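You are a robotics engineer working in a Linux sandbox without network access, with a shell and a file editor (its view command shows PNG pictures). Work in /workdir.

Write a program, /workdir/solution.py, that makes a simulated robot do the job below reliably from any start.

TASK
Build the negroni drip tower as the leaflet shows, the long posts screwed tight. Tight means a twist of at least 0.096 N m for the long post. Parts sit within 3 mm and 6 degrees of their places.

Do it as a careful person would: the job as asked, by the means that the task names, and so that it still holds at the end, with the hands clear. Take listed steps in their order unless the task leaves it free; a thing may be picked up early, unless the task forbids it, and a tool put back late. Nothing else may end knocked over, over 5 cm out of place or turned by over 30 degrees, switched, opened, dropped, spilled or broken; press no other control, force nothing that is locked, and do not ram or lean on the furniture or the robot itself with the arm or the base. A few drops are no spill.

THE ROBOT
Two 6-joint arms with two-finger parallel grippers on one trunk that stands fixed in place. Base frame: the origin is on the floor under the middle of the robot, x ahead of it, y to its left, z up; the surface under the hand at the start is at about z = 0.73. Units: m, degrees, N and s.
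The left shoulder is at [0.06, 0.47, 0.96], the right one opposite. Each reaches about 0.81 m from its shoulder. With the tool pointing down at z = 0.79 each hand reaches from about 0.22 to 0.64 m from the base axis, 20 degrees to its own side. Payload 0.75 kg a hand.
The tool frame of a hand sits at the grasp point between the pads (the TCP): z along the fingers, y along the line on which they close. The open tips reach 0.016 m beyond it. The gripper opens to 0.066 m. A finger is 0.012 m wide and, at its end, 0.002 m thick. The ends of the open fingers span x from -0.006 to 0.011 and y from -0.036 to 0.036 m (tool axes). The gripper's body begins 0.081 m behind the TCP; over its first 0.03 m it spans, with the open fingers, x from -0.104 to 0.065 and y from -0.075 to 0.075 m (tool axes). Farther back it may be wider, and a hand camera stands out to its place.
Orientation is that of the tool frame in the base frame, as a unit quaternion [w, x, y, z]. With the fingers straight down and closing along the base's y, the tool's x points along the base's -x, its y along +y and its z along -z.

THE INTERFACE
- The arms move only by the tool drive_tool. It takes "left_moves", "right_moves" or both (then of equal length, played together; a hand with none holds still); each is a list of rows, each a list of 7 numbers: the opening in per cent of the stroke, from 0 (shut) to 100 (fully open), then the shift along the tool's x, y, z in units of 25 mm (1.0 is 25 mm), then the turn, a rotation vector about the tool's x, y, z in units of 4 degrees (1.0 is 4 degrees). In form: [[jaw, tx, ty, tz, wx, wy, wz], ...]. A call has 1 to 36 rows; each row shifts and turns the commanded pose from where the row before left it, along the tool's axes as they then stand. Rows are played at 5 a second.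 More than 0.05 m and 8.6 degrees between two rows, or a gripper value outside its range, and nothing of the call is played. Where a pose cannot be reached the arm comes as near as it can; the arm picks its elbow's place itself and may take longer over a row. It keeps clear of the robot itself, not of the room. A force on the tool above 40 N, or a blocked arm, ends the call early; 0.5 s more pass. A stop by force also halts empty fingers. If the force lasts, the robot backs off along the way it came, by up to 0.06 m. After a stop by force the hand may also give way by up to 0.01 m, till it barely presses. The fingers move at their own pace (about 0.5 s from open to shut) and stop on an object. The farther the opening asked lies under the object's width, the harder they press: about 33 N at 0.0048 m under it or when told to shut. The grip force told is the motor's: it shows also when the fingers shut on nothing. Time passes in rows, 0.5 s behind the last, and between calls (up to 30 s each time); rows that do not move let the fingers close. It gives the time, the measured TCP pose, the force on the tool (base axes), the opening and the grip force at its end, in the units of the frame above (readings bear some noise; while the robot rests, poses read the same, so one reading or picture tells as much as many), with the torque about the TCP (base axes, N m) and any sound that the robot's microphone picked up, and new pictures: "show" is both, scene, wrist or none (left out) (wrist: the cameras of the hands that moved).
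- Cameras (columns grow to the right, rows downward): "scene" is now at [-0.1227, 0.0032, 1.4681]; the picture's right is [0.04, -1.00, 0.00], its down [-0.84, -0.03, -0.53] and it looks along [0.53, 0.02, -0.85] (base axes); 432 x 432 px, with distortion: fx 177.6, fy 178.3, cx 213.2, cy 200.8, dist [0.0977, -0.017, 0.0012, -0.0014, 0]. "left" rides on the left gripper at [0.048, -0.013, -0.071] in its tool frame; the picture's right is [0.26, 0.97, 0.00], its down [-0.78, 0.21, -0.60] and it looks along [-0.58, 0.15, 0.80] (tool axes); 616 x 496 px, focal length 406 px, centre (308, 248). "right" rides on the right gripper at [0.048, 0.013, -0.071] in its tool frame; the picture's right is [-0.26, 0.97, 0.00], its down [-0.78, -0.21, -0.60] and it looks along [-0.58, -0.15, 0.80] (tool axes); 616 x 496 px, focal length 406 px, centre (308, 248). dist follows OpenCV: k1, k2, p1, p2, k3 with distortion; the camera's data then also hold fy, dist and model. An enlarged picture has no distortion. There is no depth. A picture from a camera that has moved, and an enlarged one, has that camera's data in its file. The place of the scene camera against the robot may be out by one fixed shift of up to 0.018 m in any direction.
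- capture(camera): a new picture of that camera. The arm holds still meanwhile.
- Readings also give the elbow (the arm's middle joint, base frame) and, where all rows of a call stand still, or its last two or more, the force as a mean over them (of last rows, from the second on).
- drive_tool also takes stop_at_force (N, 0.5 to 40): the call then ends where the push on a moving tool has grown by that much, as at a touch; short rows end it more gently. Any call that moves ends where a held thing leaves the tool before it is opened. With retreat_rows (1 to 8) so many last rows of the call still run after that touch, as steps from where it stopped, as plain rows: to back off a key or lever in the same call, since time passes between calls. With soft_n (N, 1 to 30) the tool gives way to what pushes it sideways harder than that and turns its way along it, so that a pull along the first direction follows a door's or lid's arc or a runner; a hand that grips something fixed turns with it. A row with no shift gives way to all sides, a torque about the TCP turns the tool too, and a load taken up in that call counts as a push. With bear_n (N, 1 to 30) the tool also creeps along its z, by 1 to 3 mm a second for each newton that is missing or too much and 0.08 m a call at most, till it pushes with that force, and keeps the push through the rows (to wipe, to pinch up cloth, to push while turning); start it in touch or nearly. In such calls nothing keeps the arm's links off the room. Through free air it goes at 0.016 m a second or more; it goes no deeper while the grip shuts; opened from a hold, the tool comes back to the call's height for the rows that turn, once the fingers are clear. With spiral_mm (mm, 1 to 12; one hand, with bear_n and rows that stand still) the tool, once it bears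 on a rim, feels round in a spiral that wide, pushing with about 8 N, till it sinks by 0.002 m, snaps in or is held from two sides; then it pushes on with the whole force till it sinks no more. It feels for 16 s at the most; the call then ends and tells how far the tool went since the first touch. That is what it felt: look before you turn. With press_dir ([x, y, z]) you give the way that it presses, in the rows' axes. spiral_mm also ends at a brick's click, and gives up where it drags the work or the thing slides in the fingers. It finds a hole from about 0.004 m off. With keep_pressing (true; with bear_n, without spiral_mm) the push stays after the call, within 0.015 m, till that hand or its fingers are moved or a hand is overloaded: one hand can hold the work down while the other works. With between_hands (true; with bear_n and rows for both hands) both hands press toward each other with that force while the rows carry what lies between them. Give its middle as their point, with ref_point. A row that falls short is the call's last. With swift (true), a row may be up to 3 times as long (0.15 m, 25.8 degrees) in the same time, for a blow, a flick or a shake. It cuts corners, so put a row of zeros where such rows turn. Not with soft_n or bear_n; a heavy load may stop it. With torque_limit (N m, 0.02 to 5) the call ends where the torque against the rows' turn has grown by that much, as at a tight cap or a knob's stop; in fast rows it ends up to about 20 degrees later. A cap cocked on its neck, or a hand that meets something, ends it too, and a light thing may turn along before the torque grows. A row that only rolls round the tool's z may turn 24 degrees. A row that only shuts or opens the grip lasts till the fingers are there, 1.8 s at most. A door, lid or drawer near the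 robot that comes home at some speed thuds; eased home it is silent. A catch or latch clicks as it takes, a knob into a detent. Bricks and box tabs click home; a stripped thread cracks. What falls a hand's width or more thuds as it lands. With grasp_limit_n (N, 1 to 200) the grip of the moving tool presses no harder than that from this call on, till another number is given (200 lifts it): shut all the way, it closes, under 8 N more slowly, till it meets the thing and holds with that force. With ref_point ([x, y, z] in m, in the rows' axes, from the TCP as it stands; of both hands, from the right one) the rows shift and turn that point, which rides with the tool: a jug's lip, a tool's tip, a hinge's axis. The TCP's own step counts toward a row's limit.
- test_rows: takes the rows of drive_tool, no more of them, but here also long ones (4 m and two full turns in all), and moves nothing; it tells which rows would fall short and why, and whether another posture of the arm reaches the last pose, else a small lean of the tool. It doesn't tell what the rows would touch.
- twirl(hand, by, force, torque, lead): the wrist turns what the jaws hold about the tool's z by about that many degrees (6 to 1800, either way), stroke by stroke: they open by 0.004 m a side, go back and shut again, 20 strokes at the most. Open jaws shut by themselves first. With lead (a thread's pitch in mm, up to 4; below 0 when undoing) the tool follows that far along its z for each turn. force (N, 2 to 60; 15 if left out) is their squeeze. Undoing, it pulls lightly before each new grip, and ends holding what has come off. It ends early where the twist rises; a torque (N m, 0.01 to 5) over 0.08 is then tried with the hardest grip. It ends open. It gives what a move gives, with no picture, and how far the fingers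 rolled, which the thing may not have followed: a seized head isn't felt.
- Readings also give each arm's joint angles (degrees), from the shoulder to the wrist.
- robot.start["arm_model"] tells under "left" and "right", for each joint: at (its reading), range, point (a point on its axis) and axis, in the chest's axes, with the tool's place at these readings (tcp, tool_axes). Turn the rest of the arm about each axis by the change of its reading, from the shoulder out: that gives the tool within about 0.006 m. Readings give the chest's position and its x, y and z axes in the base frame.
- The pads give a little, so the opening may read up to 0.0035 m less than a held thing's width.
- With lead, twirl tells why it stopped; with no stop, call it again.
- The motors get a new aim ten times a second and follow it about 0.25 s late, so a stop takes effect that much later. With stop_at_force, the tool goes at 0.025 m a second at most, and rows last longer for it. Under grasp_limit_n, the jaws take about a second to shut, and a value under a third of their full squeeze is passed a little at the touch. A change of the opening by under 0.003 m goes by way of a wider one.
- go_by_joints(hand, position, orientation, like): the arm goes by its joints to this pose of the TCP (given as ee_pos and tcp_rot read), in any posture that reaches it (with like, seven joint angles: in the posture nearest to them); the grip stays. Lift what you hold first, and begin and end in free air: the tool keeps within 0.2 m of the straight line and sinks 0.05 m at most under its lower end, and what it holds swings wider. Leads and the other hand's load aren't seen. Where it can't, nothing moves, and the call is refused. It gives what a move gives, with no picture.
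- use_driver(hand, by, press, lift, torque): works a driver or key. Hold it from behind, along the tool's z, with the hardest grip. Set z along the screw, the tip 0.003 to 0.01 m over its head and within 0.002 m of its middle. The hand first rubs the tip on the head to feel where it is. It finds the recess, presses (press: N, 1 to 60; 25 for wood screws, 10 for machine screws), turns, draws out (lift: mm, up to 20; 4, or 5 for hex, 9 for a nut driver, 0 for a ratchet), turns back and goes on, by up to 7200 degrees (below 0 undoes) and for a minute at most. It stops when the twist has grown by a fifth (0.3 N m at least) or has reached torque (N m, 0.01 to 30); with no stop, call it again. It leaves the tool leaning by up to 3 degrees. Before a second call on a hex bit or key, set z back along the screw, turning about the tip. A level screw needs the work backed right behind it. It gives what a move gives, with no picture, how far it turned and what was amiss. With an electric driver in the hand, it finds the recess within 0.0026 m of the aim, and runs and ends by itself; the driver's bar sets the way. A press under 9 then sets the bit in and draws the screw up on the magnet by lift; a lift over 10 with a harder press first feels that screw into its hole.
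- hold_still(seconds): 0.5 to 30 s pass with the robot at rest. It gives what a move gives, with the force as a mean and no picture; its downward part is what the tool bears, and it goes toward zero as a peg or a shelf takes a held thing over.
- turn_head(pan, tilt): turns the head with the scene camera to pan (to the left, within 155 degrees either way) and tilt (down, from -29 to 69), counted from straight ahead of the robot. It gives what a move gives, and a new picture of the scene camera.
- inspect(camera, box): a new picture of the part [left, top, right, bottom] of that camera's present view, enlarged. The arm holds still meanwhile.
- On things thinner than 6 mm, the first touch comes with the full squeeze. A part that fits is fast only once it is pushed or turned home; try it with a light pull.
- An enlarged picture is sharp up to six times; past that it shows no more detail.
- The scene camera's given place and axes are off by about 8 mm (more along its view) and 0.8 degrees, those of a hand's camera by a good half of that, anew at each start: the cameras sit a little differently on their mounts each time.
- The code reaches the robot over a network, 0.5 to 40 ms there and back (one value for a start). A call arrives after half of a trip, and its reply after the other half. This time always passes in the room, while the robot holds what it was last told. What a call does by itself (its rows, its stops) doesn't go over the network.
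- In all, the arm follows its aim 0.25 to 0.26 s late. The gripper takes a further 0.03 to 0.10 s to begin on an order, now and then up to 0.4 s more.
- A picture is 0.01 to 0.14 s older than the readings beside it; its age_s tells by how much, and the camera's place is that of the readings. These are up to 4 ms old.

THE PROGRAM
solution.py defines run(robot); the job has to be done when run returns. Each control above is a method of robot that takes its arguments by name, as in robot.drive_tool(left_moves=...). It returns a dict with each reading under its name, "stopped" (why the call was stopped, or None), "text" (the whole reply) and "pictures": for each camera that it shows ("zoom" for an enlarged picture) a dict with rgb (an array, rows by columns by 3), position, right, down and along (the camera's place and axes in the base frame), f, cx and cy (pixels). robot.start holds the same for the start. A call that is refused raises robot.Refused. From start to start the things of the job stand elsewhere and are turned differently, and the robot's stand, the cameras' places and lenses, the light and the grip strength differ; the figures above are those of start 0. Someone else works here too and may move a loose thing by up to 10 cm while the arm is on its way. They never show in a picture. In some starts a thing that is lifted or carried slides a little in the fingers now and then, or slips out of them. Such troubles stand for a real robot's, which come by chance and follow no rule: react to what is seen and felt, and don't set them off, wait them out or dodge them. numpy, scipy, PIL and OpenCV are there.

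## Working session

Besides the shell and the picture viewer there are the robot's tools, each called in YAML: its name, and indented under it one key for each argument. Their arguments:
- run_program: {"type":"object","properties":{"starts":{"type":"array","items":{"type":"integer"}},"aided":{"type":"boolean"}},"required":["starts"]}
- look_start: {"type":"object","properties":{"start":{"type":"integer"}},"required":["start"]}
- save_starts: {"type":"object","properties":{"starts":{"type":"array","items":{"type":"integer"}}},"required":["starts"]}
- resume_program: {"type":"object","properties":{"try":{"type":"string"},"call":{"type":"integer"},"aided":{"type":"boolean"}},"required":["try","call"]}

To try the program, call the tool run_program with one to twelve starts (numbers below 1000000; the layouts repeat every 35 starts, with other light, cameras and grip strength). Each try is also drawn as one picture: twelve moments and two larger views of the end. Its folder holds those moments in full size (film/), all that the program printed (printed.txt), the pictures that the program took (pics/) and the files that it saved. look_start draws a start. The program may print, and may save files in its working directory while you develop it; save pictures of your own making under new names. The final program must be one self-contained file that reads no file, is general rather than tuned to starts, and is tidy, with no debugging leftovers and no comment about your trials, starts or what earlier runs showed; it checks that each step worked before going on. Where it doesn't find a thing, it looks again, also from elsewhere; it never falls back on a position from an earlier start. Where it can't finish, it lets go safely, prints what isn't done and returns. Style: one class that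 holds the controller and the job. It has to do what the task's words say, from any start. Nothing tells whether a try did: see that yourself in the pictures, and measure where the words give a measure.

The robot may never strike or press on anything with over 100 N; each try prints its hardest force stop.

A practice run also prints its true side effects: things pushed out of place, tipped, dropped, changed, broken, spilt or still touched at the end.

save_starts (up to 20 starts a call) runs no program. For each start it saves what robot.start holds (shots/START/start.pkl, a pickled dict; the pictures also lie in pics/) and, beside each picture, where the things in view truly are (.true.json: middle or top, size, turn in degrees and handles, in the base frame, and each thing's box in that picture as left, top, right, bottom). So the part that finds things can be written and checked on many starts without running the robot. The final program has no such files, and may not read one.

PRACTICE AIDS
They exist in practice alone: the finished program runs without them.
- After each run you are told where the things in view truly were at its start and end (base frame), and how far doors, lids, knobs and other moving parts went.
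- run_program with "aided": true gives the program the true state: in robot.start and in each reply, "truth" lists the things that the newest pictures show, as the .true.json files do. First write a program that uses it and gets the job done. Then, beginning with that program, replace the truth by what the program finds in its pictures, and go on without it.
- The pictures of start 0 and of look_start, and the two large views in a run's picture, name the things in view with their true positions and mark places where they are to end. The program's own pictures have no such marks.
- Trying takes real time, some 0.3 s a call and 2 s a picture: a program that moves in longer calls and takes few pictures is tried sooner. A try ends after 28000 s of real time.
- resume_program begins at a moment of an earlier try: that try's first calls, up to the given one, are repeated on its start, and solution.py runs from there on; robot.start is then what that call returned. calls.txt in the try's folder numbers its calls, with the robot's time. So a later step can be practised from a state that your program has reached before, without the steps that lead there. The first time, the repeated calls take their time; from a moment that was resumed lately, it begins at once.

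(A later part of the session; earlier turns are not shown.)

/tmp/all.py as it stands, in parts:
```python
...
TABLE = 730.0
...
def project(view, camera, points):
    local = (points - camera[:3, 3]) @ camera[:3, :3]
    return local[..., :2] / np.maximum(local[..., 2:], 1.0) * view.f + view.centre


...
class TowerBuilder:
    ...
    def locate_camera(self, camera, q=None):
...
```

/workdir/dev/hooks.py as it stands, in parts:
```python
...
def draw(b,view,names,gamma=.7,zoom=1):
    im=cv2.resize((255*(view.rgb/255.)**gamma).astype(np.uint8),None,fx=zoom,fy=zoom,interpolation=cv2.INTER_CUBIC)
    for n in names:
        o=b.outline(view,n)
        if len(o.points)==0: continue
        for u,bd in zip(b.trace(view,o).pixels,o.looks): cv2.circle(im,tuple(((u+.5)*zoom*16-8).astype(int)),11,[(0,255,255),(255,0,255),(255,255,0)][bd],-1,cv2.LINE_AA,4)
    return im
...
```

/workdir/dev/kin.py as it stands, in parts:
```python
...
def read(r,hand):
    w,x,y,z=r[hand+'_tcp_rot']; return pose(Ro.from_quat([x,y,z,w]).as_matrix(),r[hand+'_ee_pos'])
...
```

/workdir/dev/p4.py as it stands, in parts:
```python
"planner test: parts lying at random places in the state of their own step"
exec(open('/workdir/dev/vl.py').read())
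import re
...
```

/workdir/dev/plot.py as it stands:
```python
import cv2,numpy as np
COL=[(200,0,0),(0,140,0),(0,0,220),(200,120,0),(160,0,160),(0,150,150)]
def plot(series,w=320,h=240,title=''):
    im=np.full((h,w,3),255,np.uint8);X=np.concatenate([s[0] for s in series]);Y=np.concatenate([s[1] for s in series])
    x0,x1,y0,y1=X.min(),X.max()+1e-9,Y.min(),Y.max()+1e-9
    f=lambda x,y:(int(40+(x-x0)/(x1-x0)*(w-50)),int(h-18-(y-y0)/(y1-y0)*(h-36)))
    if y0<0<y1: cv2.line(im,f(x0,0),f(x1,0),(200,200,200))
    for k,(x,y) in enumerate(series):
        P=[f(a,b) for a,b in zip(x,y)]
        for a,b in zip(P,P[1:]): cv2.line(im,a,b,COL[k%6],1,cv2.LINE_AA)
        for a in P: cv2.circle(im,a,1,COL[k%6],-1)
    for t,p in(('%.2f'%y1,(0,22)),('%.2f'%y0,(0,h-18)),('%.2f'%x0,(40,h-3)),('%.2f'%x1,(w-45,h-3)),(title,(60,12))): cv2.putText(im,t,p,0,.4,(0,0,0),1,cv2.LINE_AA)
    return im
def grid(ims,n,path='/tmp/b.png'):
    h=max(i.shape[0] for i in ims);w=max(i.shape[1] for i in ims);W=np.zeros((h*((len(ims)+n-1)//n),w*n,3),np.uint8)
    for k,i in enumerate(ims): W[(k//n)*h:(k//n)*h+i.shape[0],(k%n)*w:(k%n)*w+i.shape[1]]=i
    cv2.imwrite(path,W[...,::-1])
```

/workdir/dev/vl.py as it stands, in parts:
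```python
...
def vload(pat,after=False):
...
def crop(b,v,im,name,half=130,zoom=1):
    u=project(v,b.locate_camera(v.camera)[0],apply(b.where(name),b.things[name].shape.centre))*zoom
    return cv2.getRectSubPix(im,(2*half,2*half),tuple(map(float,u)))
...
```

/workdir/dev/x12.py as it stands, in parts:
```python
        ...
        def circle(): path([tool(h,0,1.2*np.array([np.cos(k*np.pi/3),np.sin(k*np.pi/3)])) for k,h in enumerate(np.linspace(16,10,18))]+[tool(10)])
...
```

run_program:
  starts: [0,3,5,6,12,13]
  aided: true

```text
start 0: the program ran to its end; ended at 984 s after 411 calls; force stops 0; side effects: none; picture: runs/038_start0/film.png
truly, at the start (base frame, m): tower base middle [0.473, 0.101, 0.743], turned -85.0 degrees; short post middle [0.631, 0.309, 0.801], turned -54.0 degrees; short post middle [0.666, 0.26, 0.801], turned -54.0 degrees; finial middle [0.61, -0.011, 0.743], turned -127.0 degrees; dark shelf middle [0.347, 0.346, 0.749], turned -74.0 degrees; pale shelf middle [0.443, 0.374, 0.749], turned -74.0 degrees; flask middle [0.365, -0.161, 0.763], turned -113.0 degrees; copper funnel middle [0.337, 0.087, 0.746], turned 45.0 degrees; infusion chamber middle [0.458, -0.154, 0.758], turned -106.0 degrees; peel basket middle [0.343, -0.08, 0.748], turned 8.0 degrees; drip spreader middle [0.593, 0.09, 0.738], turned -141.0 degrees; drip valve middle [0.317, -0.379, 0.751], turned 86.0 degrees; reservoir middle [0.61, 0.1, 0.775], turned -167.0 degrees; reservoir lid middle [0.469, -0.413, 0.743], turned 72.0 degrees; long post middle [0.562, 0.406, 0.815], turned 126.0 degrees; long post middle [0.597, 0.358, 0.815], turned 126.0 degrees
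truly, at the end (base frame, m): tower base middle [0.473, 0.101, 0.743], turned -85.0 degrees; short post middle [0.631, 0.309, 0.801], turned -54.0 degrees; finial middle [0.343, 0.152, 0.743], turned 14.0 degrees; short post middle [0.666, 0.26, 0.801], turned -54.0 degrees; finial middle [0.61, -0.011, 0.743], turned -127.0 degrees; dark shelf middle [0.347, 0.346, 0.749], turned -74.0 degrees; pale shelf middle [0.443, 0.374, 0.749], turned -74.0 degrees; flask middle [0.505, -0.428, 0.757], turned -164.0 degrees; copper funnel middle [0.337, 0.087, 0.746], turned 45.0 degrees; infusion chamber middle [0.458, -0.154, 0.758], turned -106.0 degrees; peel basket middle [0.343, -0.08, 0.748], turned 8.0 degrees; drip spreader middle [0.465, 0.606, 0.737], turned 11.0 degrees; drip valve middle [0.317, -0.379, 0.751], turned 86.0 degrees; reservoir middle [0.541, 0.535, 0.76], turned -16.0 degrees; reservoir lid middle [0.378, -0.343, 0.743], turned -72.0 degrees; long post middle [0.562, 0.406, 0.815], turned 126.0 degrees

start 3: the program ran to its end; ended at 768 s after 280 calls; force stops 0; side effects: none; picture: runs/038_start3/film.png
truly, at the start (base frame, m): tower base middle [0.518, 0.064, 0.743], turned 31.0 degrees; short post middle [0.577, 0.304, 0.801], turned -116.0 degrees; finial middle [0.351, 0.059, 0.743], turned 15.0 degrees; short post middle [0.551, 0.25, 0.801], turned -116.0 degrees; finial middle [0.399, -0.126, 0.743], turned -2.0 degrees; dark shelf middle [0.293, 0.313, 0.749], turned -82.0 degrees; pale shelf middle [0.392, 0.327, 0.749], turned -82.0 degrees; flask middle [0.334, -0.105, 0.763], turned -155.0 degrees; copper funnel middle [0.616, -0.235, 0.746], turned 17.0 degrees; infusion chamber middle [0.473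, -0.206, 0.758], turned 28.0 degrees; peel basket middle [0.331, 0.127, 0.748], turned 99.0 degrees; drip spreader middle [0.411, -0.416, 0.737], turned -173.0 degrees; drip valve middle [0.558, -0.436, 0.751], turned -175.0 degrees; reservoir middle [0.515, -0.108, 0.773], turned 68.0 degrees; reservoir lid middle [0.348, -0.226, 0.743], turned 96.0 degrees; long post middle [0.63, 0.412, 0.815], turned 64.0 degrees
truly, at the end (base frame, m): tower base middle [0.518, 0.064, 0.743], turned 31.0 degrees; short post middle [0.577, 0.304, 0.801], turned -116.0 degrees; finial middle [0.351, 0.059, 0.743], turned 15.0 degrees; short post middle [0.551, 0.25, 0.801], turned -116.0 degrees; finial middle [0.399, -0.126, 0.743], turned -2.0 degrees; dark shelf middle [0.293, 0.313, 0.749], turned -82.0 degrees; pale shelf middle [0.392, 0.327, 0.749], turned -82.0 degrees; flask middle [0.334, -0.105, 0.763], turned -155.0 degrees; copper funnel middle [0.616, -0.235, 0.746], turned 17.0 degrees; infusion chamber middle [0.469, -0.427, 0.758], turned 165.0 degrees; peel basket middle [0.331, 0.127, 0.748], turned 99.0 degrees; drip spreader middle [0.431, -0.53, 0.737], turned -142.0 degrees; drip valve middle [0.558, -0.436, 0.751], turned -175.0 degrees; reservoir middle [0.515, -0.108, 0.773], turned 68.0 degrees; reservoir lid middle [0.317, -0.182, 0.743], turned -166.0 degrees; long post middle [0.63, 0.412, 0.815], turned 64.0 degrees

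start 5: the program ran to its end; ended at 904 s after 350 calls; force stops 0; side effects: none; picture: runs/038_start5/film.png
truly, at the start (base frame, m): tower base middle [0.475, 0.049, 0.743], turned -89.0 degrees; short post middle [0.668, 0.222, 0.801], turned -85.0 degrees; short post middle [0.673, 0.162, 0.801], turned -85.0 degrees; dark shelf middle [0.407, 0.344, 0.749], turned -84.0 degrees; pale shelf middle [0.506, 0.355, 0.749], turned -84.0 degrees; flask middle [0.339, -0.041, 0.763], turned -59.0 degrees; copper funnel middle [0.527, -0.089, 0.746], turned 136.0 degrees; infusion chamber middle [0.295, -0.344, 0.758], turned 83.0 degrees; peel basket middle [0.298, -0.133, 0.748], turned -106.0 degrees; drip spreader middle [0.6, -0.405, 0.737], turned 174.0 degrees; drip valve middle [0.423, -0.255, 0.751], turned 74.0 degrees; reservoir middle [0.415, -0.137, 0.76], turned 88.0 degrees; reservoir lid middle [0.444, -0.419, 0.743], turned 163.0 degrees; long post middle [0.658, 0.341, 0.815], turned 95.0 degrees; long post middle [0.663, 0.281, 0.815], turned 95.0 degrees; shelf rest middle [0.457, 0.35, 0.737], turned -84.0 degrees
truly, at the end (base frame, m): tower base middle [0.475, 0.049, 0.743], turned -89.0 degrees; short post middle [0.668, 0.222, 0.801], turned -85.0 degrees; finial middle [0.303, 0.08, 0.743], turned -2.0 degrees; short post middle [0.673, 0.162, 0.801], turned -85.0 degrees; finial middle [0.334, 0.133, 0.743], turned -145.0 degrees; dark shelf middle [0.407, 0.344, 0.749], turned -84.0 degrees; pale shelf middle [0.506, 0.355, 0.749], turned -84.0 degrees; flask middle [0.339, -0.041, 0.763], turned -59.0 degrees; copper funnel middle [0.527, -0.089, 0.746], turned 136.0 degrees; infusion chamber middle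 [0.295, -0.344, 0.758], turned 83.0 degrees; peel basket middle [0.324, -0.158, 0.748], turned -109.0 degrees; drip spreader middle [0.529, -0.469, 0.737], turned -137.0 degrees; drip valve middle [0.423, -0.255, 0.751], turned 74.0 degrees; reservoir middle [0.441, -0.518, 0.76], turned -35.0 degrees; reservoir lid middle [0.444, -0.419, 0.743], turned 163.0 degrees; long post middle [0.658, 0.341, 0.815], turned 95.0 degrees

start 6: the program ran to its end; ended at 679 s after 258 calls; force stops 0; side effects: none; picture: runs/038_start6/film.png
truly, at the start (base frame, m): tower base middle [0.532, 0.113, 0.743], turned -89.0 degrees; short post middle [0.685, 0.244, 0.801], turned -86.0 degrees; finial middle [0.334, 0.084, 0.743], turned -161.0 degrees; short post middle [0.689, 0.184, 0.801], turned -86.0 degrees; finial middle [0.376, 0.092, 0.743], turned -63.0 degrees; dark shelf middle [0.417, 0.368, 0.749], turned -58.0 degrees; pale shelf middle [0.502, 0.421, 0.749], turned -58.0 degrees; flask middle [0.639, 0.111, 0.763], turned 88.0 degrees; copper funnel middle [0.482, -0.198, 0.746], turned 155.0 degrees; infusion chamber middle [0.453, -0.102, 0.758], turned 130.0 degrees; peel basket middle [0.403, -0.365, 0.748], turned -24.0 degrees; drip spreader middle [0.397, -0.183, 0.737], turned -56.0 degrees; drip valve middle [0.538, -0.4, 0.751], turned -16.0 degrees; reservoir middle [0.639, 0.006, 0.76], turned -3.0 degrees; reservoir lid middle [0.368, -0.001, 0.743], turned 138.0 degrees; long post middle [0.676, 0.363, 0.815], turned 94.0 degrees
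truly, at the end (base frame, m): tower base middle [0.532, 0.113, 0.743], turned -89.0 degrees; finial middle [0.334, 0.084, 0.743], turned -161.0 degrees; short post middle [0.689, 0.184, 0.801], turned -86.0 degrees; finial middle [0.376, 0.092, 0.743], turned -63.0 degrees; dark shelf middle [0.417, 0.368, 0.749], turned -58.0 degrees; pale shelf middle [0.502, 0.421, 0.749], turned -58.0 degrees; flask middle [0.639, 0.111, 0.763], turned 88.0 degrees; copper funnel middle [0.467, -0.42, 0.746], turned -60.0 degrees; infusion chamber middle [0.453, -0.102, 0.758], turned 130.0 degrees; peel basket middle [0.403, -0.365, 0.748], turned -24.0 degrees; drip spreader middle [0.397, -0.183, 0.737], turned -56.0 degrees; drip valve middle [0.404, -0.459, 0.743], turned 6.0 degrees; reservoir middle [0.639, 0.006, 0.76], turned -3.0 degrees; reservoir lid middle [0.375, 0.196, 0.743], turned -13.0 degrees; long post middle [0.676, 0.363, 0.815], turned 94.0 degrees; long post middle [0.681, 0.304, 0.815], turned 94.0 degrees

start 12: the program ran to its end; ended at 893 s after 319 calls; force stops 0; side effects: none; picture: runs/038_start12/film.png
truly, at the start (base frame, m): tower base middle [0.52, -0.079, 0.743], turned -175.0 degrees; short post middle [0.598, 0.187, 0.801], turned -98.0 degrees; finial middle [0.351, 0.063, 0.743], turned 173.0 degrees; short post middle [0.59, 0.127, 0.801], turned -98.0 degrees; finial middle [0.301, -0.005, 0.743], turned -100.0 degrees; dark shelf middle [0.369, 0.293, 0.749], turned -96.0 degrees; pale shelf middle [0.468, 0.283, 0.749], turned -96.0 degrees; flask middle [0.407, -0.205, 0.763], turned 1.0 degrees; copper funnel middle [0.313, -0.057, 0.746], turned 93.0 degrees; infusion chamber middle [0.629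, -0.244, 0.758], turned 94.0 degrees; peel basket middle [0.454, 0.135, 0.748], turned 23.0 degrees; drip spreader middle [0.316, -0.258, 0.737], turned -18.0 degrees; drip valve middle [0.447, -0.274, 0.751], turned -101.0 degrees; reservoir middle [0.452, -0.468, 0.76], turned 103.0 degrees; reservoir lid middle [0.335, -0.335, 0.743], turned 174.0 degrees; long post middle [0.614, 0.306, 0.815], turned 82.0 degrees
truly, at the end (base frame, m): tower base middle [0.52, -0.079, 0.743], turned -175.0 degrees; short post middle [0.598, 0.187, 0.801], turned -98.0 degrees; finial middle [0.351, 0.063, 0.743], turned 173.0 degrees; short post middle [0.59, 0.127, 0.801], turned -98.0 degrees; finial middle [0.301, -0.005, 0.743], turned -100.0 degrees; dark shelf middle [0.369, 0.293, 0.749], turned -96.0 degrees; pale shelf middle [0.468, 0.283, 0.749], turned -96.0 degrees; flask middle [0.407, -0.205, 0.763], turned 1.0 degrees; copper funnel middle [0.313, -0.057, 0.746], turned 93.0 degrees; infusion chamber middle [0.629, -0.244, 0.758], turned 94.0 degrees; peel basket middle [0.341, 0.14, 0.748], turned 46.0 degrees; drip spreader middle [0.337, -0.587, 0.737], turned 161.0 degrees; drip valve middle [0.332, -0.143, 0.742], turned -45.0 degrees; reservoir middle [0.452, -0.468, 0.76], turned 103.0 degrees; reservoir lid middle [0.335, -0.335, 0.743], turned 174.0 degrees; long post middle [0.614, 0.306, 0.815], turned 82.0 degrees

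start 13: the program ran to its end; ended at 686 s after 256 calls; force stops 0; side effects: none; picture: runs/038_start13/film.png
truly, at the start (base frame, m): tower base middle [0.519, 0.08, 0.743], turned 7.0 degrees; short post middle [0.679, 0.268, 0.801], turned -66.0 degrees; finial middle [0.364, -0.021, 0.743], turned 75.0 degrees; short post middle [0.703, 0.213, 0.801], turned -66.0 degrees; finial middle [0.468, -0.208, 0.743], turned 135.0 degrees; dark shelf middle [0.424, 0.269, 0.749], turned -76.0 degrees; pale shelf middle [0.521, 0.294, 0.749], turned -76.0 degrees; flask middle [0.405, -0.126, 0.763], turned 25.0 degrees; copper funnel middle [0.53, -0.095, 0.746], turned 71.0 degrees; infusion chamber middle [0.648, -0.397, 0.758], turned -165.0 degrees; peel basket middle [0.354, -0.399, 0.748], turned -110.0 degrees; drip spreader middle [0.288, -0.169, 0.737], turned -86.0 degrees; drip valve middle [0.439, -0.048, 0.751], turned 39.0 degrees; reservoir middle [0.313, -0.303, 0.76], turned 41.0 degrees; reservoir lid middle [0.285, -0.045, 0.743], turned 3.0 degrees; long post middle [0.631, 0.378, 0.815], turned 114.0 degrees
truly, at the end (base frame, m): tower base middle [0.519, 0.08, 0.743], turned 7.0 degrees; short post middle [0.679, 0.268, 0.801], turned -66.0 degrees; finial middle [0.364, -0.021, 0.743], turned 75.0 degrees; short post middle [0.703, 0.213, 0.801], turned -66.0 degrees; finial middle [0.468, -0.208, 0.743], turned 135.0 degrees; dark shelf middle [0.424, 0.269, 0.749], turned -76.0 degrees; pale shelf middle [0.521, 0.294, 0.749], turned -76.0 degrees; flask middle [0.405, -0.126, 0.763], turned 25.0 degrees; copper funnel middle [0.489, -0.479, 0.746], turned 30.0 degrees; infusion chamber middle [0.648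, -0.397, 0.758], turned -165.0 degrees; peel basket middle [0.354, -0.399, 0.748], turned -110.0 degrees; drip spreader middle [0.288, -0.169, 0.737], turned -86.0 degrees; drip valve middle [0.439, -0.048, 0.751], turned 39.0 degrees; reservoir middle [0.394, -0.219, 0.76], turned -9.0 degrees; reservoir lid middle [0.289, 0.044, 0.743], turned 4.0 degrees; long post middle [0.631, 0.378, 0.815], turned 114.0 degrees
```

```bash
cd /workdir; for k in 0 3 5 6 12 13; do echo "== $k"; grep -v "^  go\|^  see" runs/038_start$k/log.txt | sed -n '/=====/,$p' | grep -v "^withdraw\|^survey\|find_all\|^scan\|^left\|^right\|^scene\|^OFF" | cut -c1-130; done
```

```text
== 0
===== lid
  held right tilt 40 gap 12.4 cost 6
  lower 102 lid -3.3
  ex 123 lid [ 368 -354  743] err[-10 -11   0] t0/0
  FOUND 123 lid [ 368 -354  743] err[-10 -11   0] t0/0
===== flask
  held right tilt 30 gap 22.8 cost 5
  slid 140 flask [10.3 2.8 73.4 y-165 t147.1]
  lower 140 flask 2.6
  ex 146 flask [ 460 -398  757] err[-10 -12   0] t90/90
  held right tilt 131 gap 51.4 cost 7
  slid 158 flask [7.0 1.7 33.7 y-166 t45.8]
  lower 162 flask 5.0
  lower 167 flask 5.1
  lower 172 flask 5.2
  lower 177 flask 5.3
  lower 182 flask 5.1
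  lower 187 flask 5.3
  lower 192 flask 5.1
!! trouble the flask does not go into its place
put_down['flask'] call 195 t=499.8 cpu=81
  lower 202 flask 0.6
  ex 207 flask [ 493 -441  758] err[-12 -13   1] t90/90
===== spreader
relocate['reservoir'] call 220 t=None cpu=85
  held left tilt 30 gap 51.4 cost 4
  lower 234 reservoir -0.5
  held left tilt 40 gap 44.9 cost 15
  lower 251 spreader -3.4
  ex 272 reservoir [544 522 760] err[  3 -13   0] t0/0
  ex 365 spreader [ 663 -397  761] err[  281 -1030    24] t143/180
  FOUND 365 spreader [ 663 -397  761] err[  281 -1030    24] t143/180
  HELPED spreader [386 623 737] err[  4 -10   0] t180/180
relocate['spreader'] call 368 t=883.5 cpu=130
  held left tilt 143 gap 45.4 cost 18
  slid 378 spreader [-8.6 0.1 -1.3 y0 t32.7]
!! call 378 relocate['spreader'] Failure the spreader cannot be set down as it is held ['relocate', 'set_aside', 'place', 'hover']
!! trouble the spreader cannot be set down as it is held
put_down['spreader'] call 380 t=932.5 cpu=173
  lower 386 spreader -0.3
  ex 395 spreader [469 598 737] err[ 4 -8  0] t0/180
  ex 409 spreader [466 594 737] err[  1 -12   0] t0/180
END calls 409 pics 191 cpu 180 wall 853 undone ['long post 1', 'long post 2', 'flask', 'funnel', 'dark shelf', 'chamber', 'basket'
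== 3
===== spreader
  held right tilt 40 gap 45.0 cost 7
  slid 92 spreader [9.9 -10.0 21.5 y135 t141.8]
  lower 96 spreader -3.7
  ex 117 spreader [ 411 -460  737] err[-8 -3  0] t0/180
  FOUND 117 spreader [ 411 -460  737] err[-8 -3  0] t0/180
  HELPED spreader [ 413 -462  738] err[-6 -5  1] t180/180
relocate['spreader'] call 119 t=314.9 cpu=57
  held right tilt 143 gap 45.6 cost 17
  slid 134 spreader [-10.3 -4.4 -0.7 y22 t39.9]
  lower 134 spreader -4.5
  ex 142 spreader [ 426 -535  738] err[-5 -5  1] t0/0
  NOW 142 spreader [ 426 -535  738] err[-5 -5  1] t0/0
===== chamber
  held right tilt 50 gap 46.2 cost 6
  slid 149 chamber [0.6 -0.3 48.3 y150 t129.8]
  lower 155 chamber 0.7
  ex 160 chamber [ 407 -439  754] err[-5 -5  0] t90/90
  held right tilt 125 gap 46.5 cost 16
  lower 177 chamber -0.8
  ex 200 chamber [ 470 -438  759] err[-4 -4  1] t180/180
  FOUND 200 chamber [ 470 -438  759] err[-4 -4  1] t180/180
relocate['chamber'] call 200 t=535.1 cpu=147
  held right tilt 131 gap 46.8 cost 13
  lower 214 chamber 0.9
  ex 225 chamber [ 498 -522  754] err[ -2 -15   0] t72/72
  NOW 225 chamber [ 498 -522  754] err[ -2 -15   0] t72/72
relocate['chamber'] call 225 t=650.0 cpu=262
  held right tilt 40 gap 45.9 cost 5
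  slid 235 chamber [4.8 -0.2 46.2 y178 t130.6]
  slid 239 chamber [4.9 -0.3 45.4 y177 t131.0]
  lower 239 chamber -2.3
  ex 244 chamber [ 466 -431  758] err[-3 -4  0] t0/0
  NOW 244 chamber [ 466 -431  758] err[-3 -4  0] t0/0
===== lid
  held right tilt 40 gap 12.4 cost 10
  lower 257 lid -3.5
  ex 278 lid [ 310 -187  743] err[-7 -5  0] t0/0
  FOUND 278 lid [ 310 -187  743] err[-7 -5  0] t0/0
END calls 278 pics 118 cpu 277 wall 824 undone ['long post 1', 'long post 2', 'flask', 'funnel', 'dark shelf', 'chamber', 'basket'
== 5
===== basket
  held right tilt 30 gap 45.9 cost 4
  lower 96 basket 0.7
  ex 102 basket [ 501 -494  750] err[ 2 -1 -2] t82/81
  held right tilt 143 gap 45.0 cost 14
  lower 116 basket -0.7
  ex 138 basket [ 444 -510  748] err[ 1 -3  0] t180/180
  FOUND 138 basket [ 444 -510  748] err[ 1 -3  0] t180/180
relocate['basket'] call 138 t=387.9 cpu=72
  held right tilt 143 gap 44.7 cost 19
  lower 154 basket 0.5
  ex 159 basket [ 446 -509  750] err[ 1  0 -2] t83/81
  NOW 159 basket [ 446 -509  750] err[ 1  0 -2] t83/81
relocate['basket'] call 159 t=463.5 cpu=134
  held right tilt 40 gap 44.7 cost 5
  slid 171 basket [-6.2 7.8 40.0 y-52 t135.9]
  lower 175 basket 1.0
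  NOW 178 basket [ 324 -159  748] err[ 0 -1  0] t1/0
===== reservoir
  held right tilt 40 gap 51.3 cost 6
  slid 188 reservoir [-5.4 1.3 48.1 y-15 t142.5]
  lower 192 reservoir 0.9
  ex 197 reservoir [ 505 -495  759] err[ 2 -2  2] t91/90
  held right tilt 137 gap 51.6 cost 10
  lower 209 reservoir 0.5
  ex 231 reservoir [ 504 -499  761] err[ 2 -3  1] t180/180
  FOUND 231 reservoir [ 504 -499  761] err[ 2 -3  1] t180/180
relocate['reservoir'] call 231 t=629.0 cpu=175
  held right tilt 143 gap 52.8 cost 10
  slid 239 reservoir [-3.7 9.3 24.2 y-68 t35.6]
  lower 245 reservoir -0.2
  ex 252 reservoir [ 504 -501  760] err[ 2 -2  3] t90/90
  NOW 252 reservoir [ 504 -501  760] err[ 2 -2  3] t90/90
relocate['reservoir'] call 252 t=709.1 cpu=262
  held right tilt 40 gap 51.9 cost 6
  lower 265 reservoir 0.9
  NOW 268 reservoir [ 443 -519  760] err[ 2 -1  0] t1/0
===== spreader
  held right tilt 40 gap 45.0 cost 10
  lower 282 spreader -3.4
  ex 303 spreader [ 567 -481  737] err[ 1 -2  0] t0/180
  FOUND 303 spreader [ 567 -481  737] err[ 1 -2  0] t0/180
  HELPED spreader [ 569 -480  737] err[ 3 -1  0] t180/180
relocate['spreader'] call 305 t=809.7 cpu=269
  held right tilt 143 gap 45.0 cost 20
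  slid 316 spreader [1.2 -9.1 -2.1 y98 t32.5]
!! call 316 relocate['spreader'] Failure the spreader cannot be set down as it is held ['relocate', 'set_aside', 'place', 'hover']
!! trouble the spreader cannot be set down as it is held
put_down['spreader'] call 318 t=857.1 cpu=296
  slid 324 spreader [1.3 -10.2 -0.9 y98 t36.3]
  lower 324 spreader 0.4
  ex 333 spreader [ 534 -471  737] err[ 5 -2  0] t0/180
  ex 348 spreader [ 529 -470  737] err[ 0 -1  0] t0/180
END calls 348 pics 146 cpu 301 wall 954 undone ['long post 1', 'long post 2', 'flask', 'funnel', 'dark shelf', 'chamber', 'basket'
== 6
===== funnel
  held right tilt 40 gap 29.4 cost 9
  lower 102 funnel -0.2
  ex 107 funnel [ 467 -425  744] err[ 2 -2 -2] t91/90
  held right tilt 122 gap 29.7 cost 18
!! trouble the funnel cannot be set down as it is held
put_down['funnel'] call 117 t=363.5 cpu=64
  slid 118 funnel [0.4 -4.5 9.8 y-81 t58.6]
  slid 123 funnel [0.2 -3.2 10.0 y-82 t59.4]
  lower 123 funnel -0.2
  ex 128 funnel [ 469 -423  744] err[ 2 -3 -2] t91/90
===== valve
  held right tilt 30 gap 27.4 cost 5
  lower 156 valve -0.1
  ex 163 valve [ 407 -461  743] err[ 9 -2  1] t90/90 dyaw-0.7
!! call 172 pick['valve'] Failure the valve is not where it was ['pick', 'grip', 'miss']
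!! trouble the valve is not where it was
  ex 196 valve [ 413 -460  743] err[ 9 -1  0] t92/90 dyaw0.6
===== lid
  held left tilt 40 gap 12.5 cost 7
  lower 214 lid -2.2
  ex 235 lid [418 563 743] err[ 3  1 -1] t145/146
  FOUND 235 lid [418 563 743] err[ 3  1 -1] t145/146
relocate['lid'] call 235 t=618.3 cpu=118
  held left tilt 131 gap 53.5 cost 7
  slid 242 lid [12.3 0.7 1.7 y-178 t50.7]
  lower 248 lid -2.5
  ex 256 lid [378 196 743] err[3 0 0] t0/0
  NOW 256 lid [378 196 743] err[3 0 0] t0/0
END calls 256 pics 108 cpu 126 wall 612 undone ['long post 1', 'long post 2', 'flask', 'funnel', 'dark shelf', 'chamber', 'basket'
== 12
===== spreader
  held right tilt 40 gap 45.0 cost 8
  lower 106 spreader -3.1
  ex 127 spreader [ 520 -559  737] err[12  8  0] t0/180
  FOUND 127 spreader [ 520 -559  737] err[12  8  0] t0/180
  HELPED spreader [ 522 -559  738] err[14  8  1] t180/180
relocate['spreader'] call 129 t=386.2 cpu=58
  held right tilt 143 gap 45.5 cost 18
  slid 141 spreader [1.8 -10.9 -0.7 y98 t39.4]
  lower 145 spreader -3.1
  ex 153 spreader [ 349 -580  738] err[12  7  1] t0/0
  NOW 153 spreader [ 349 -580  738] err[12  7  1] t0/0
===== basket
  held left tilt 40 gap 45.5 cost 5
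  lower 171 basket -1.4
  ex 176 basket [480 537 750] err[ 4 11 -2] t83/81
  held left tilt 143 gap 44.5 cost 13
  lower 189 basket -0.6
  ex 215 basket [366 240 770] err[-112 -288   22] t79/180
  FOUND 215 basket [366 240 770] err[-112 -288   22] t79/180
  HELPED basket [482 538 748] err[ 4 10  0] t180/180
relocate['basket'] call 217 t=645.0 cpu=157
  held left tilt 143 gap 44.5 cost 19
  lower 233 basket -0.6
  ex 238 basket [481 546 749] err[ 4 10 -2] t83/83
  NOW 238 basket [481 546 749] err[ 4 10 -2] t83/83
relocate['basket'] call 238 t=716.1 cpu=219
  held left tilt 40 gap 44.5 cost 4
  lower 251 basket -0.2
  NOW 254 basket [349 149 748] err[8 9 0] t1/0
===== valve
  held right tilt 30 gap 27.5 cost 6
  lower 273 valve -0.2
  ex 282 valve [ 460 -557  743] err[8 7 1] t91/90 dyaw0.9
no way valve 180.0
  held right tilt 105 gap 27.5 cost 19
  slid 290 valve [-1.2 3.6 29.6 y109 t75.7]
!! trouble the valve cannot be set down as it is held
put_down['valve'] call 292 t=852.0 cpu=244
  slid 296 valve [-0.6 2.3 29.7 y111 t76.8]
  lower 300 valve 1.0
  ex 305 valve [ 337 -132  742] err[ 5 11  0] t91/90 dyaw0.4
END calls 317 pics 127 cpu 250 wall 845 undone ['long post 1', 'long post 2', 'flask', 'funnel', 'dark shelf', 'chamber', 'basket'
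== 13
===== lid
!! call 83 pick['lid'] Failure the lid is not where it was ['pick', 'look_before', 'miss']
!! trouble the lid is not where it was
  ex 101 lid [282  46 743] err[-7  2  0] t0/0
===== reservoir
  held right tilt 40 gap 51.8 cost 5
  lower 116 reservoir 0.0
  ex 125 reservoir [ 433 -496  758] err[-7 -1  1] t90/90
  held right tilt 137 gap 52.7 cost 11
  lower 138 reservoir -0.7
  ex 159 reservoir [ 445 -435  762] err[-8  1  2] t180/180
  FOUND 159 reservoir [ 445 -435  762] err[-8  1  2] t180/180
relocate['reservoir'] call 159 t=454.8 cpu=103
  held right tilt 146 gap 51.7 cost 10
  slid 172 reservoir [-2.0 8.5 20.6 y-75 t32.7]
  lower 172 reservoir -1.3
  ex 178 reservoir [ 433 -498  758] err[-6 -1  1] t90/90
  NOW 178 reservoir [ 433 -498  758] err[-6 -1  1] t90/90
relocate['reservoir'] call 178 t=529.9 cpu=215
  held right tilt 30 gap 52.0 cost 6
  slid 189 reservoir [-0.9 3.7 49.7 y-75 t149.7]
  slid 192 reservoir [-0.9 3.7 48.3 y-75 t150.4]
  lower 196 reservoir 0.4
  NOW 199 reservoir [ 387 -219  761] err[-7  0  1] t1/0
===== funnel
  held right tilt 35 gap 29.2 cost 12
  lower 214 funnel 0.0
  ex 219 funnel [ 459 -424  744] err[-7 -1 -2] t91/90
  held right tilt 122 gap 29.7 cost 17
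!! trouble the funnel cannot be set down as it is held
put_down['funnel'] call 228 t=645.3 cpu=228
  lower 235 funnel -0.7
  ex 242 funnel [ 482 -479  744] err[-7  0 -2] t91/90
END calls 254 pics 111 cpu 232 wall 761 undone ['long post 1', 'long post 2', 'flask', 'funnel', 'dark shelf', 'chamber', 'basket'
```

```bash
cd /workdir && for k in 3 12 0; do ls runs/038_start$k/vw | grep -v after | tr '\n' ' ' | sed 's/.pkl//g'; echo; done; grep "^  see" runs/038_start12/log.txt | grep "see 2[01][0-9]" | cut -c1-150; grep "^  see" runs/038_start0/log.txt | grep "spreader" | tail -22 | cut -c1-100
```

```text
0019_pano 0021 0024 0027 0030 0032 0034 0036 0039 0041 0043 0046 0049 0051 0053 0056 0058 0060 0062 0064 0066 0068 0070 0072 0074 0076 0078 0081 0089 0092 0096 0099 0115_pano 0117 0119 0121 0128 0131 0134 0137 0140 0142 0144 0149 0152 0155 0158 0160 0163 0171 0174 0177 0180 0196_pano 0198 0200 0203 0208 0211 0214 0217 0219 0221 0223 0225 0228 0233 0235 0239 0242 0244 0246 0252 0254 0257 0260 0276_pano 0278 
0020_pano 0022 0025 0028 0031 0033 0035 0038 0041 0044 0047 0049 0051 0053 0056 0058 0060 0062 0064 0066 0068 0070 0072 0074 0076 0080 0084 0089 0094 0100 0103 0106 0109 0125_pano 0127 0129 0131 0138 0141 0145 0148 0151 0153 0157 0165 0168 0171 0174 0176 0178 0183 0186 0189 0192 0207_pano 0209 0211 0213 0215 0217 0219 0227 0230 0233 0236 0238 0240 0245 0248 0251 0254 0259 0267 0270 0273 0276 0278 0280 0282 0284 0290 0293 0296 0300 0303 0305 0317_pano 
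0019_pano 0021 0024 0027 0030 0033 0035 0037 0041 0043 0046 0048 0050 0052 0054 0056 0058 0060 0062 0064 0066 0068 0073 0075 0077 0079 0082 0087 0090 0096 0099 0102 0105 0121_pano 0123 0126 0134 0137 0140 0143 0146 0149 0156 0158 0162 0164 0167 0169 0172 0174 0177 0179 0182 0184 0187 0189 0192 0196 0199 0202 0205 0207 0220_pano 0223 0228 0231 0234 0237 0240 0245 0248 0251 0254 0270_pano 0272 0274 0276 0288_pano 0290 0292 0294 0296 0298 0300 0302 0304 0317_pano 0319 0321 0323 0326 0328 0330 0332 0334 0336 0338 0340 0342 0344 0346 0348 0353 0355 0357 0359 0361 0363 0365 0368 0370 0378 0381 0383 0386 0389 0391 0393 0395 0407_pano 0409 
  see 207 scene base:0.88/0.0
  see 207 scene longpost1:0.94/0.0
  see 207 scene longpost2:0.97/0.0
  see 207 scene flask:0.38/0.0
  see 207 scene funnel:0.86/0.0
  see 207 scene darkshelf:0.90/0.0
  see 207 scene chamber:0.53/0.0
  see 207 scene spreader:0.95/0.3
  see 207 scene shortpost1:0.94/0.0
  see 207 scene shortpost2:0.95/0.0
  see 207 scene paleshelf:0.89/0.0
  see 207 scene finial1:0.73/0.0
  see 207 scene finial2:0.52/0.0
  see 207 scene valve:0.73/0.0
  see 207 scene reservoir:0.68/0.0
  see 207 scene lid:0.78/0.0
  see 207 scene basket:0.34/1.6
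  see 209 left rack:1.00/0.0 shelfrest:0.54/0.0 darkshelf:0.83/0.0 paleshelf:0.86/0.0
  see 209 left basket:0.61/9.9
  see 211 left shelfrest:0.48/0.0 darkshelf:0.74/0.0 paleshelf:0.74/0.0
  see 211 left basket:0.60/4.8
  see 213 left rack:1.00/0.0 shelfrest:0.49/0.0 darkshelf:0.75/0.0 paleshelf:0.86/0.0
  see 213 left basket:0.57/1.6
  see 215 left shelfrest:0.38/0.0 darkshelf:0.98/0.0 paleshelf:0.78/0.0
  see 215 left basket:0.40/3.1
  see 217 left basket:0.55/5.2
  see 219 left basket:0.62/1.3
  see 357 right spreader:0.93/2.6
  see 359 right spreader:0.42/9.2
  see 361 right spreader:0.34/18.1
  see 363 right spreader:0.51/5.8
  see 365 right spreader:0.47/11.5
  see 368 left spreader:0.56/7.6
  see 370 left spreader:0.70/0.1
  see 378 left spreader:0.71/0.2
  see 378 left spreader:0.84/0.6
  see 381 left spreader:0.88/0.0
  see 381 left spreader:0.87/0.1
  see 383 left spreader:0.91/0.0
  see 383 left spreader:0.86/0.3
  see 386 left spreader:0.89/0.0
  see 386 left spreader:0.89/0.5
  see 389 left spreader:0.79/0.5
  see 391 left spreader:0.57/1.7
  see 393 left spreader:0.45/0.7
  see 395 left spreader:0.49/0.5
  see 407 scene spreader:0.32/0.0
  see 407 scene spreader:0.92/0.3
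  see 409 left spreader:0.61/0.7
```

```bash
cd /workdir && cat > dev/cr.py <<'EOF'
# cr.py RUN:call:name[:r] ... : crops around a thing (after the fit; r = no overlay) -> /tmp/b.png
exec(open('/workdir/dev/vl.py').read())
from plot import grid
ims=[]
for a in sys.argv[1:]:
    run,k,n,*r=a.split(':');n=n.replace('_',' ');b,v=vload(f"{run}/vw/{int(k):04d}*.pkl",True);z=3 if v.camera=='scene' else 1.5
    im=crop(b,v,draw(b,v,[] if r else [n],zoom=z),n,150,z);cv2.putText(im,a[4:],(5,14),0,.45,(255,255,0),1);ims.append(im)
grid(ims,6)
EOF
OMP_NUM_THREADS=1 python3 dev/cr.py 038_start3:115:spreader:r 038_start3:117:spreader:r 038_start3:117:spreader 038_start3:119:spreader 038_start3:142:spreader:r 038_start3:142:spreader 038_start12:207:basket 038_start12:209:basket 038_start12:215:basket 038_start12:217:basket:r 038_start12:217:basket 038_start12:219:basket 038_start0:357:spreader 038_start0:359:spreader 038_start0:365:spreader 038_start0:368:spreader 038_start0:407:spreader:r 038_start0:409:spreader 038_start5:136:basket:r 038_start5:138:basket 038_start6:233:lid:r 038_start6:235:lid 038_start3:200:chamber 038_start5:231:reservoir 2>&1 | tail -3
```

```text
                                                     ~~~~~^^^^^^^^^^^^^^^^^^^^^^^^^^^^^^^^^^^^
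  File "<string>", line 12, in vload
FileNotFoundError: [Errno 2] No such file or directory: '/workdir/runs/038_start0/vw/after0409.pkl'
```

```bash
cd /workdir && OMP_NUM_THREADS=1 python3 dev/cr.py 038_start3:115:spreader:r 038_start3:117:spreader:r 038_start3:117:spreader 038_start3:119:spreader 038_start3:142:spreader:r 038_start3:142:spreader 038_start12:207:basket 038_start12:209:basket 038_start12:215:basket 038_start12:217:basket:r 038_start12:217:basket 038_start12:219:basket 038_start0:357:spreader 038_start0:359:spreader 038_start0:365:spreader 038_start0:368:spreader 038_start0:407:spreader:r 038_start0:395:spreader 038_start5:136:basket:r 038_start5:138:basket 038_start6:233:lid:r 038_start6:235:lid 038_start3:200:chamber 038_start5:231:reservoir 2>&1 | tail -3
```

```text
(no output)
```

View /tmp/b.png

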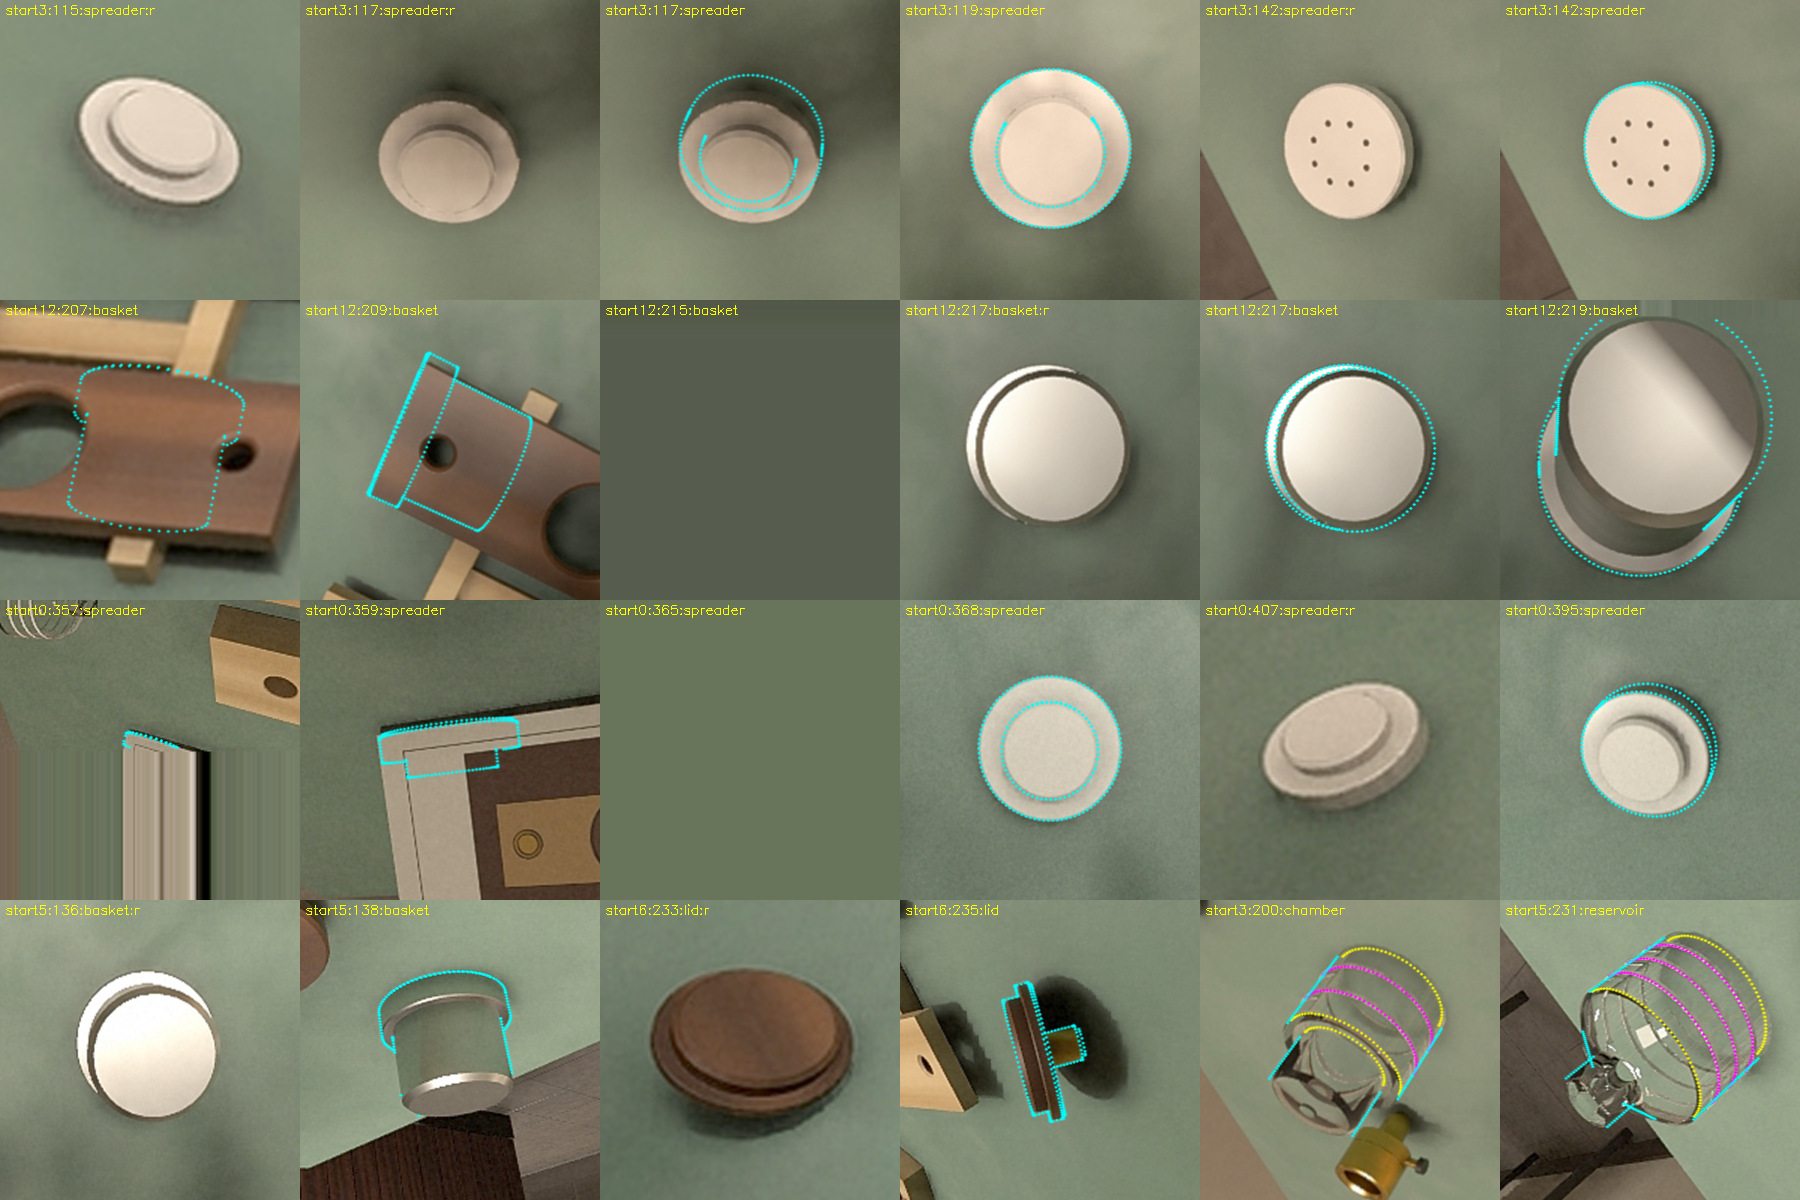

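```bash
cd /workdir && python3 - <<'EOF'
import glob,re,collections
C=collections.Counter();bad=[]
for f in sorted(glob.glob('runs/03[0-8]_start*/log.txt')):
    L=open(f).read().split('\n')
    for i,l in enumerate(L):
        m=re.match(r'  ex (\d+) ([a-z 12]+?) \[',l)
        if not m: continue
        n=m[2].replace(' ','')[:10];calls=[];j=i-1
        while j>0 and (L[j].startswith('  go') or L[j].startswith('  see')):
            mm=re.match(r'  see (\d+) (left|right) '+n+r':([\d.]+)/([\d.]+)$',L[j])
            if mm: calls.append((int(mm[1]),mm[3]))
            j-=1
        k=len({c for c,_ in calls});C[k]+=1
        if k>=4: bad.append((f[5:16],l[:75],[s for _,s in calls[::-1]]))
print(C)
for b in bad: print(*b)
EOF
```

```text
Counter({1: 266, 2: 49, 3: 13, 0: 12, 4: 11, 5: 1})
033_start9/   ex 64 valve [ 332 -405  740] err[-8 -1 -6] t60/61 dyaw-54.8 ['0.62', '0.64', '0.74', '0.71']
036_start2/   ex 720 valve [ 654 -511  742] err[ 5  5 -3] t93/90 dyaw-16.0 ['0.54', '0.60', '0.39', '0.74']
037_start12   ex 856 valve [ 443 -121  744] err[11 15  2] t88/90 dyaw-1.6 ['0.73', '0.59', '0.65', '0.74', '0.66', '0.71']
037_start14   ex 64 valve [ 401 -362  751] err[ 6 -6  0] t0/0 dyaw90.0 ['0.76', '0.79', '0.73', '0.77']
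037_start17   ex 314 long post 2 [544 325 744] err[16 -3  3] t94/90 ['0.55', '0.55', '0.61', '0.85']
037_start17   ex 340 long post 2 [556 316 746] err[ 28 -12   5] t93/90 ['0.56', '0.52', '0.70', '0.58']
037_start18   ex 397 chamber [ 401 -126  756] err[0 7 2] t91/90 ['0.52', '0.54', '0.49', '0.52', '0.53', '0.48']
038_start0/   ex 365 spreader [ 663 -397  761] err[  281 -1030    24] t143/180 ['0.42', '0.34', '0.51', '0.47']
038_start0/   ex 395 spreader [469 598 737] err[ 4 -8  0] t0/180 ['0.79', '0.57', '0.45', '0.49']
038_start12   ex 215 basket [366 240 770] err[-112 -288   22] t79/180 ['0.61', '0.60', '0.57', '0.40']
038_start3/   ex 225 chamber [ 498 -522  754] err[ -2 -15   0] t72/72 ['0.67', '0.63', '0.56', '0.24', '0.64', '0.52', '0.27']
038_start5/   ex 333 spreader [ 534 -471  737] err[ 5 -2  0] t0/180 ['0.80', '0.63', '0.48', '0.38']
```

```bash
cd /workdir && cat > /tmp/v.py <<'EOF'
exec(open('/workdir/dev/vl.py').read())
b,v=vload('038_start0/vw/0288_pano.pkl');im=v.rgb.copy();cam=b.locate_camera('scene')[0]
for x in range(200,900,100):
    for y in range(-800,900,100):
        u=project(v,cam,np.array([x,y,TABLE*1.]));cv2.circle(im,tuple(u.astype(int)),3,(255,0,0),-1)
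        if x in(200,800): cv2.putText(im,f'{x},{y}',tuple(u.astype(int)),0,.5,(255,255,0),1)
print(im.shape);cv2.imwrite('/tmp/b.png',cv2.resize(im[...,::-1],None,fx=.7,fy=.7,interpolation=cv2.INTER_AREA))
EOF
python3 /tmp/v.py
```

```text
(746, 1643, 3)
```

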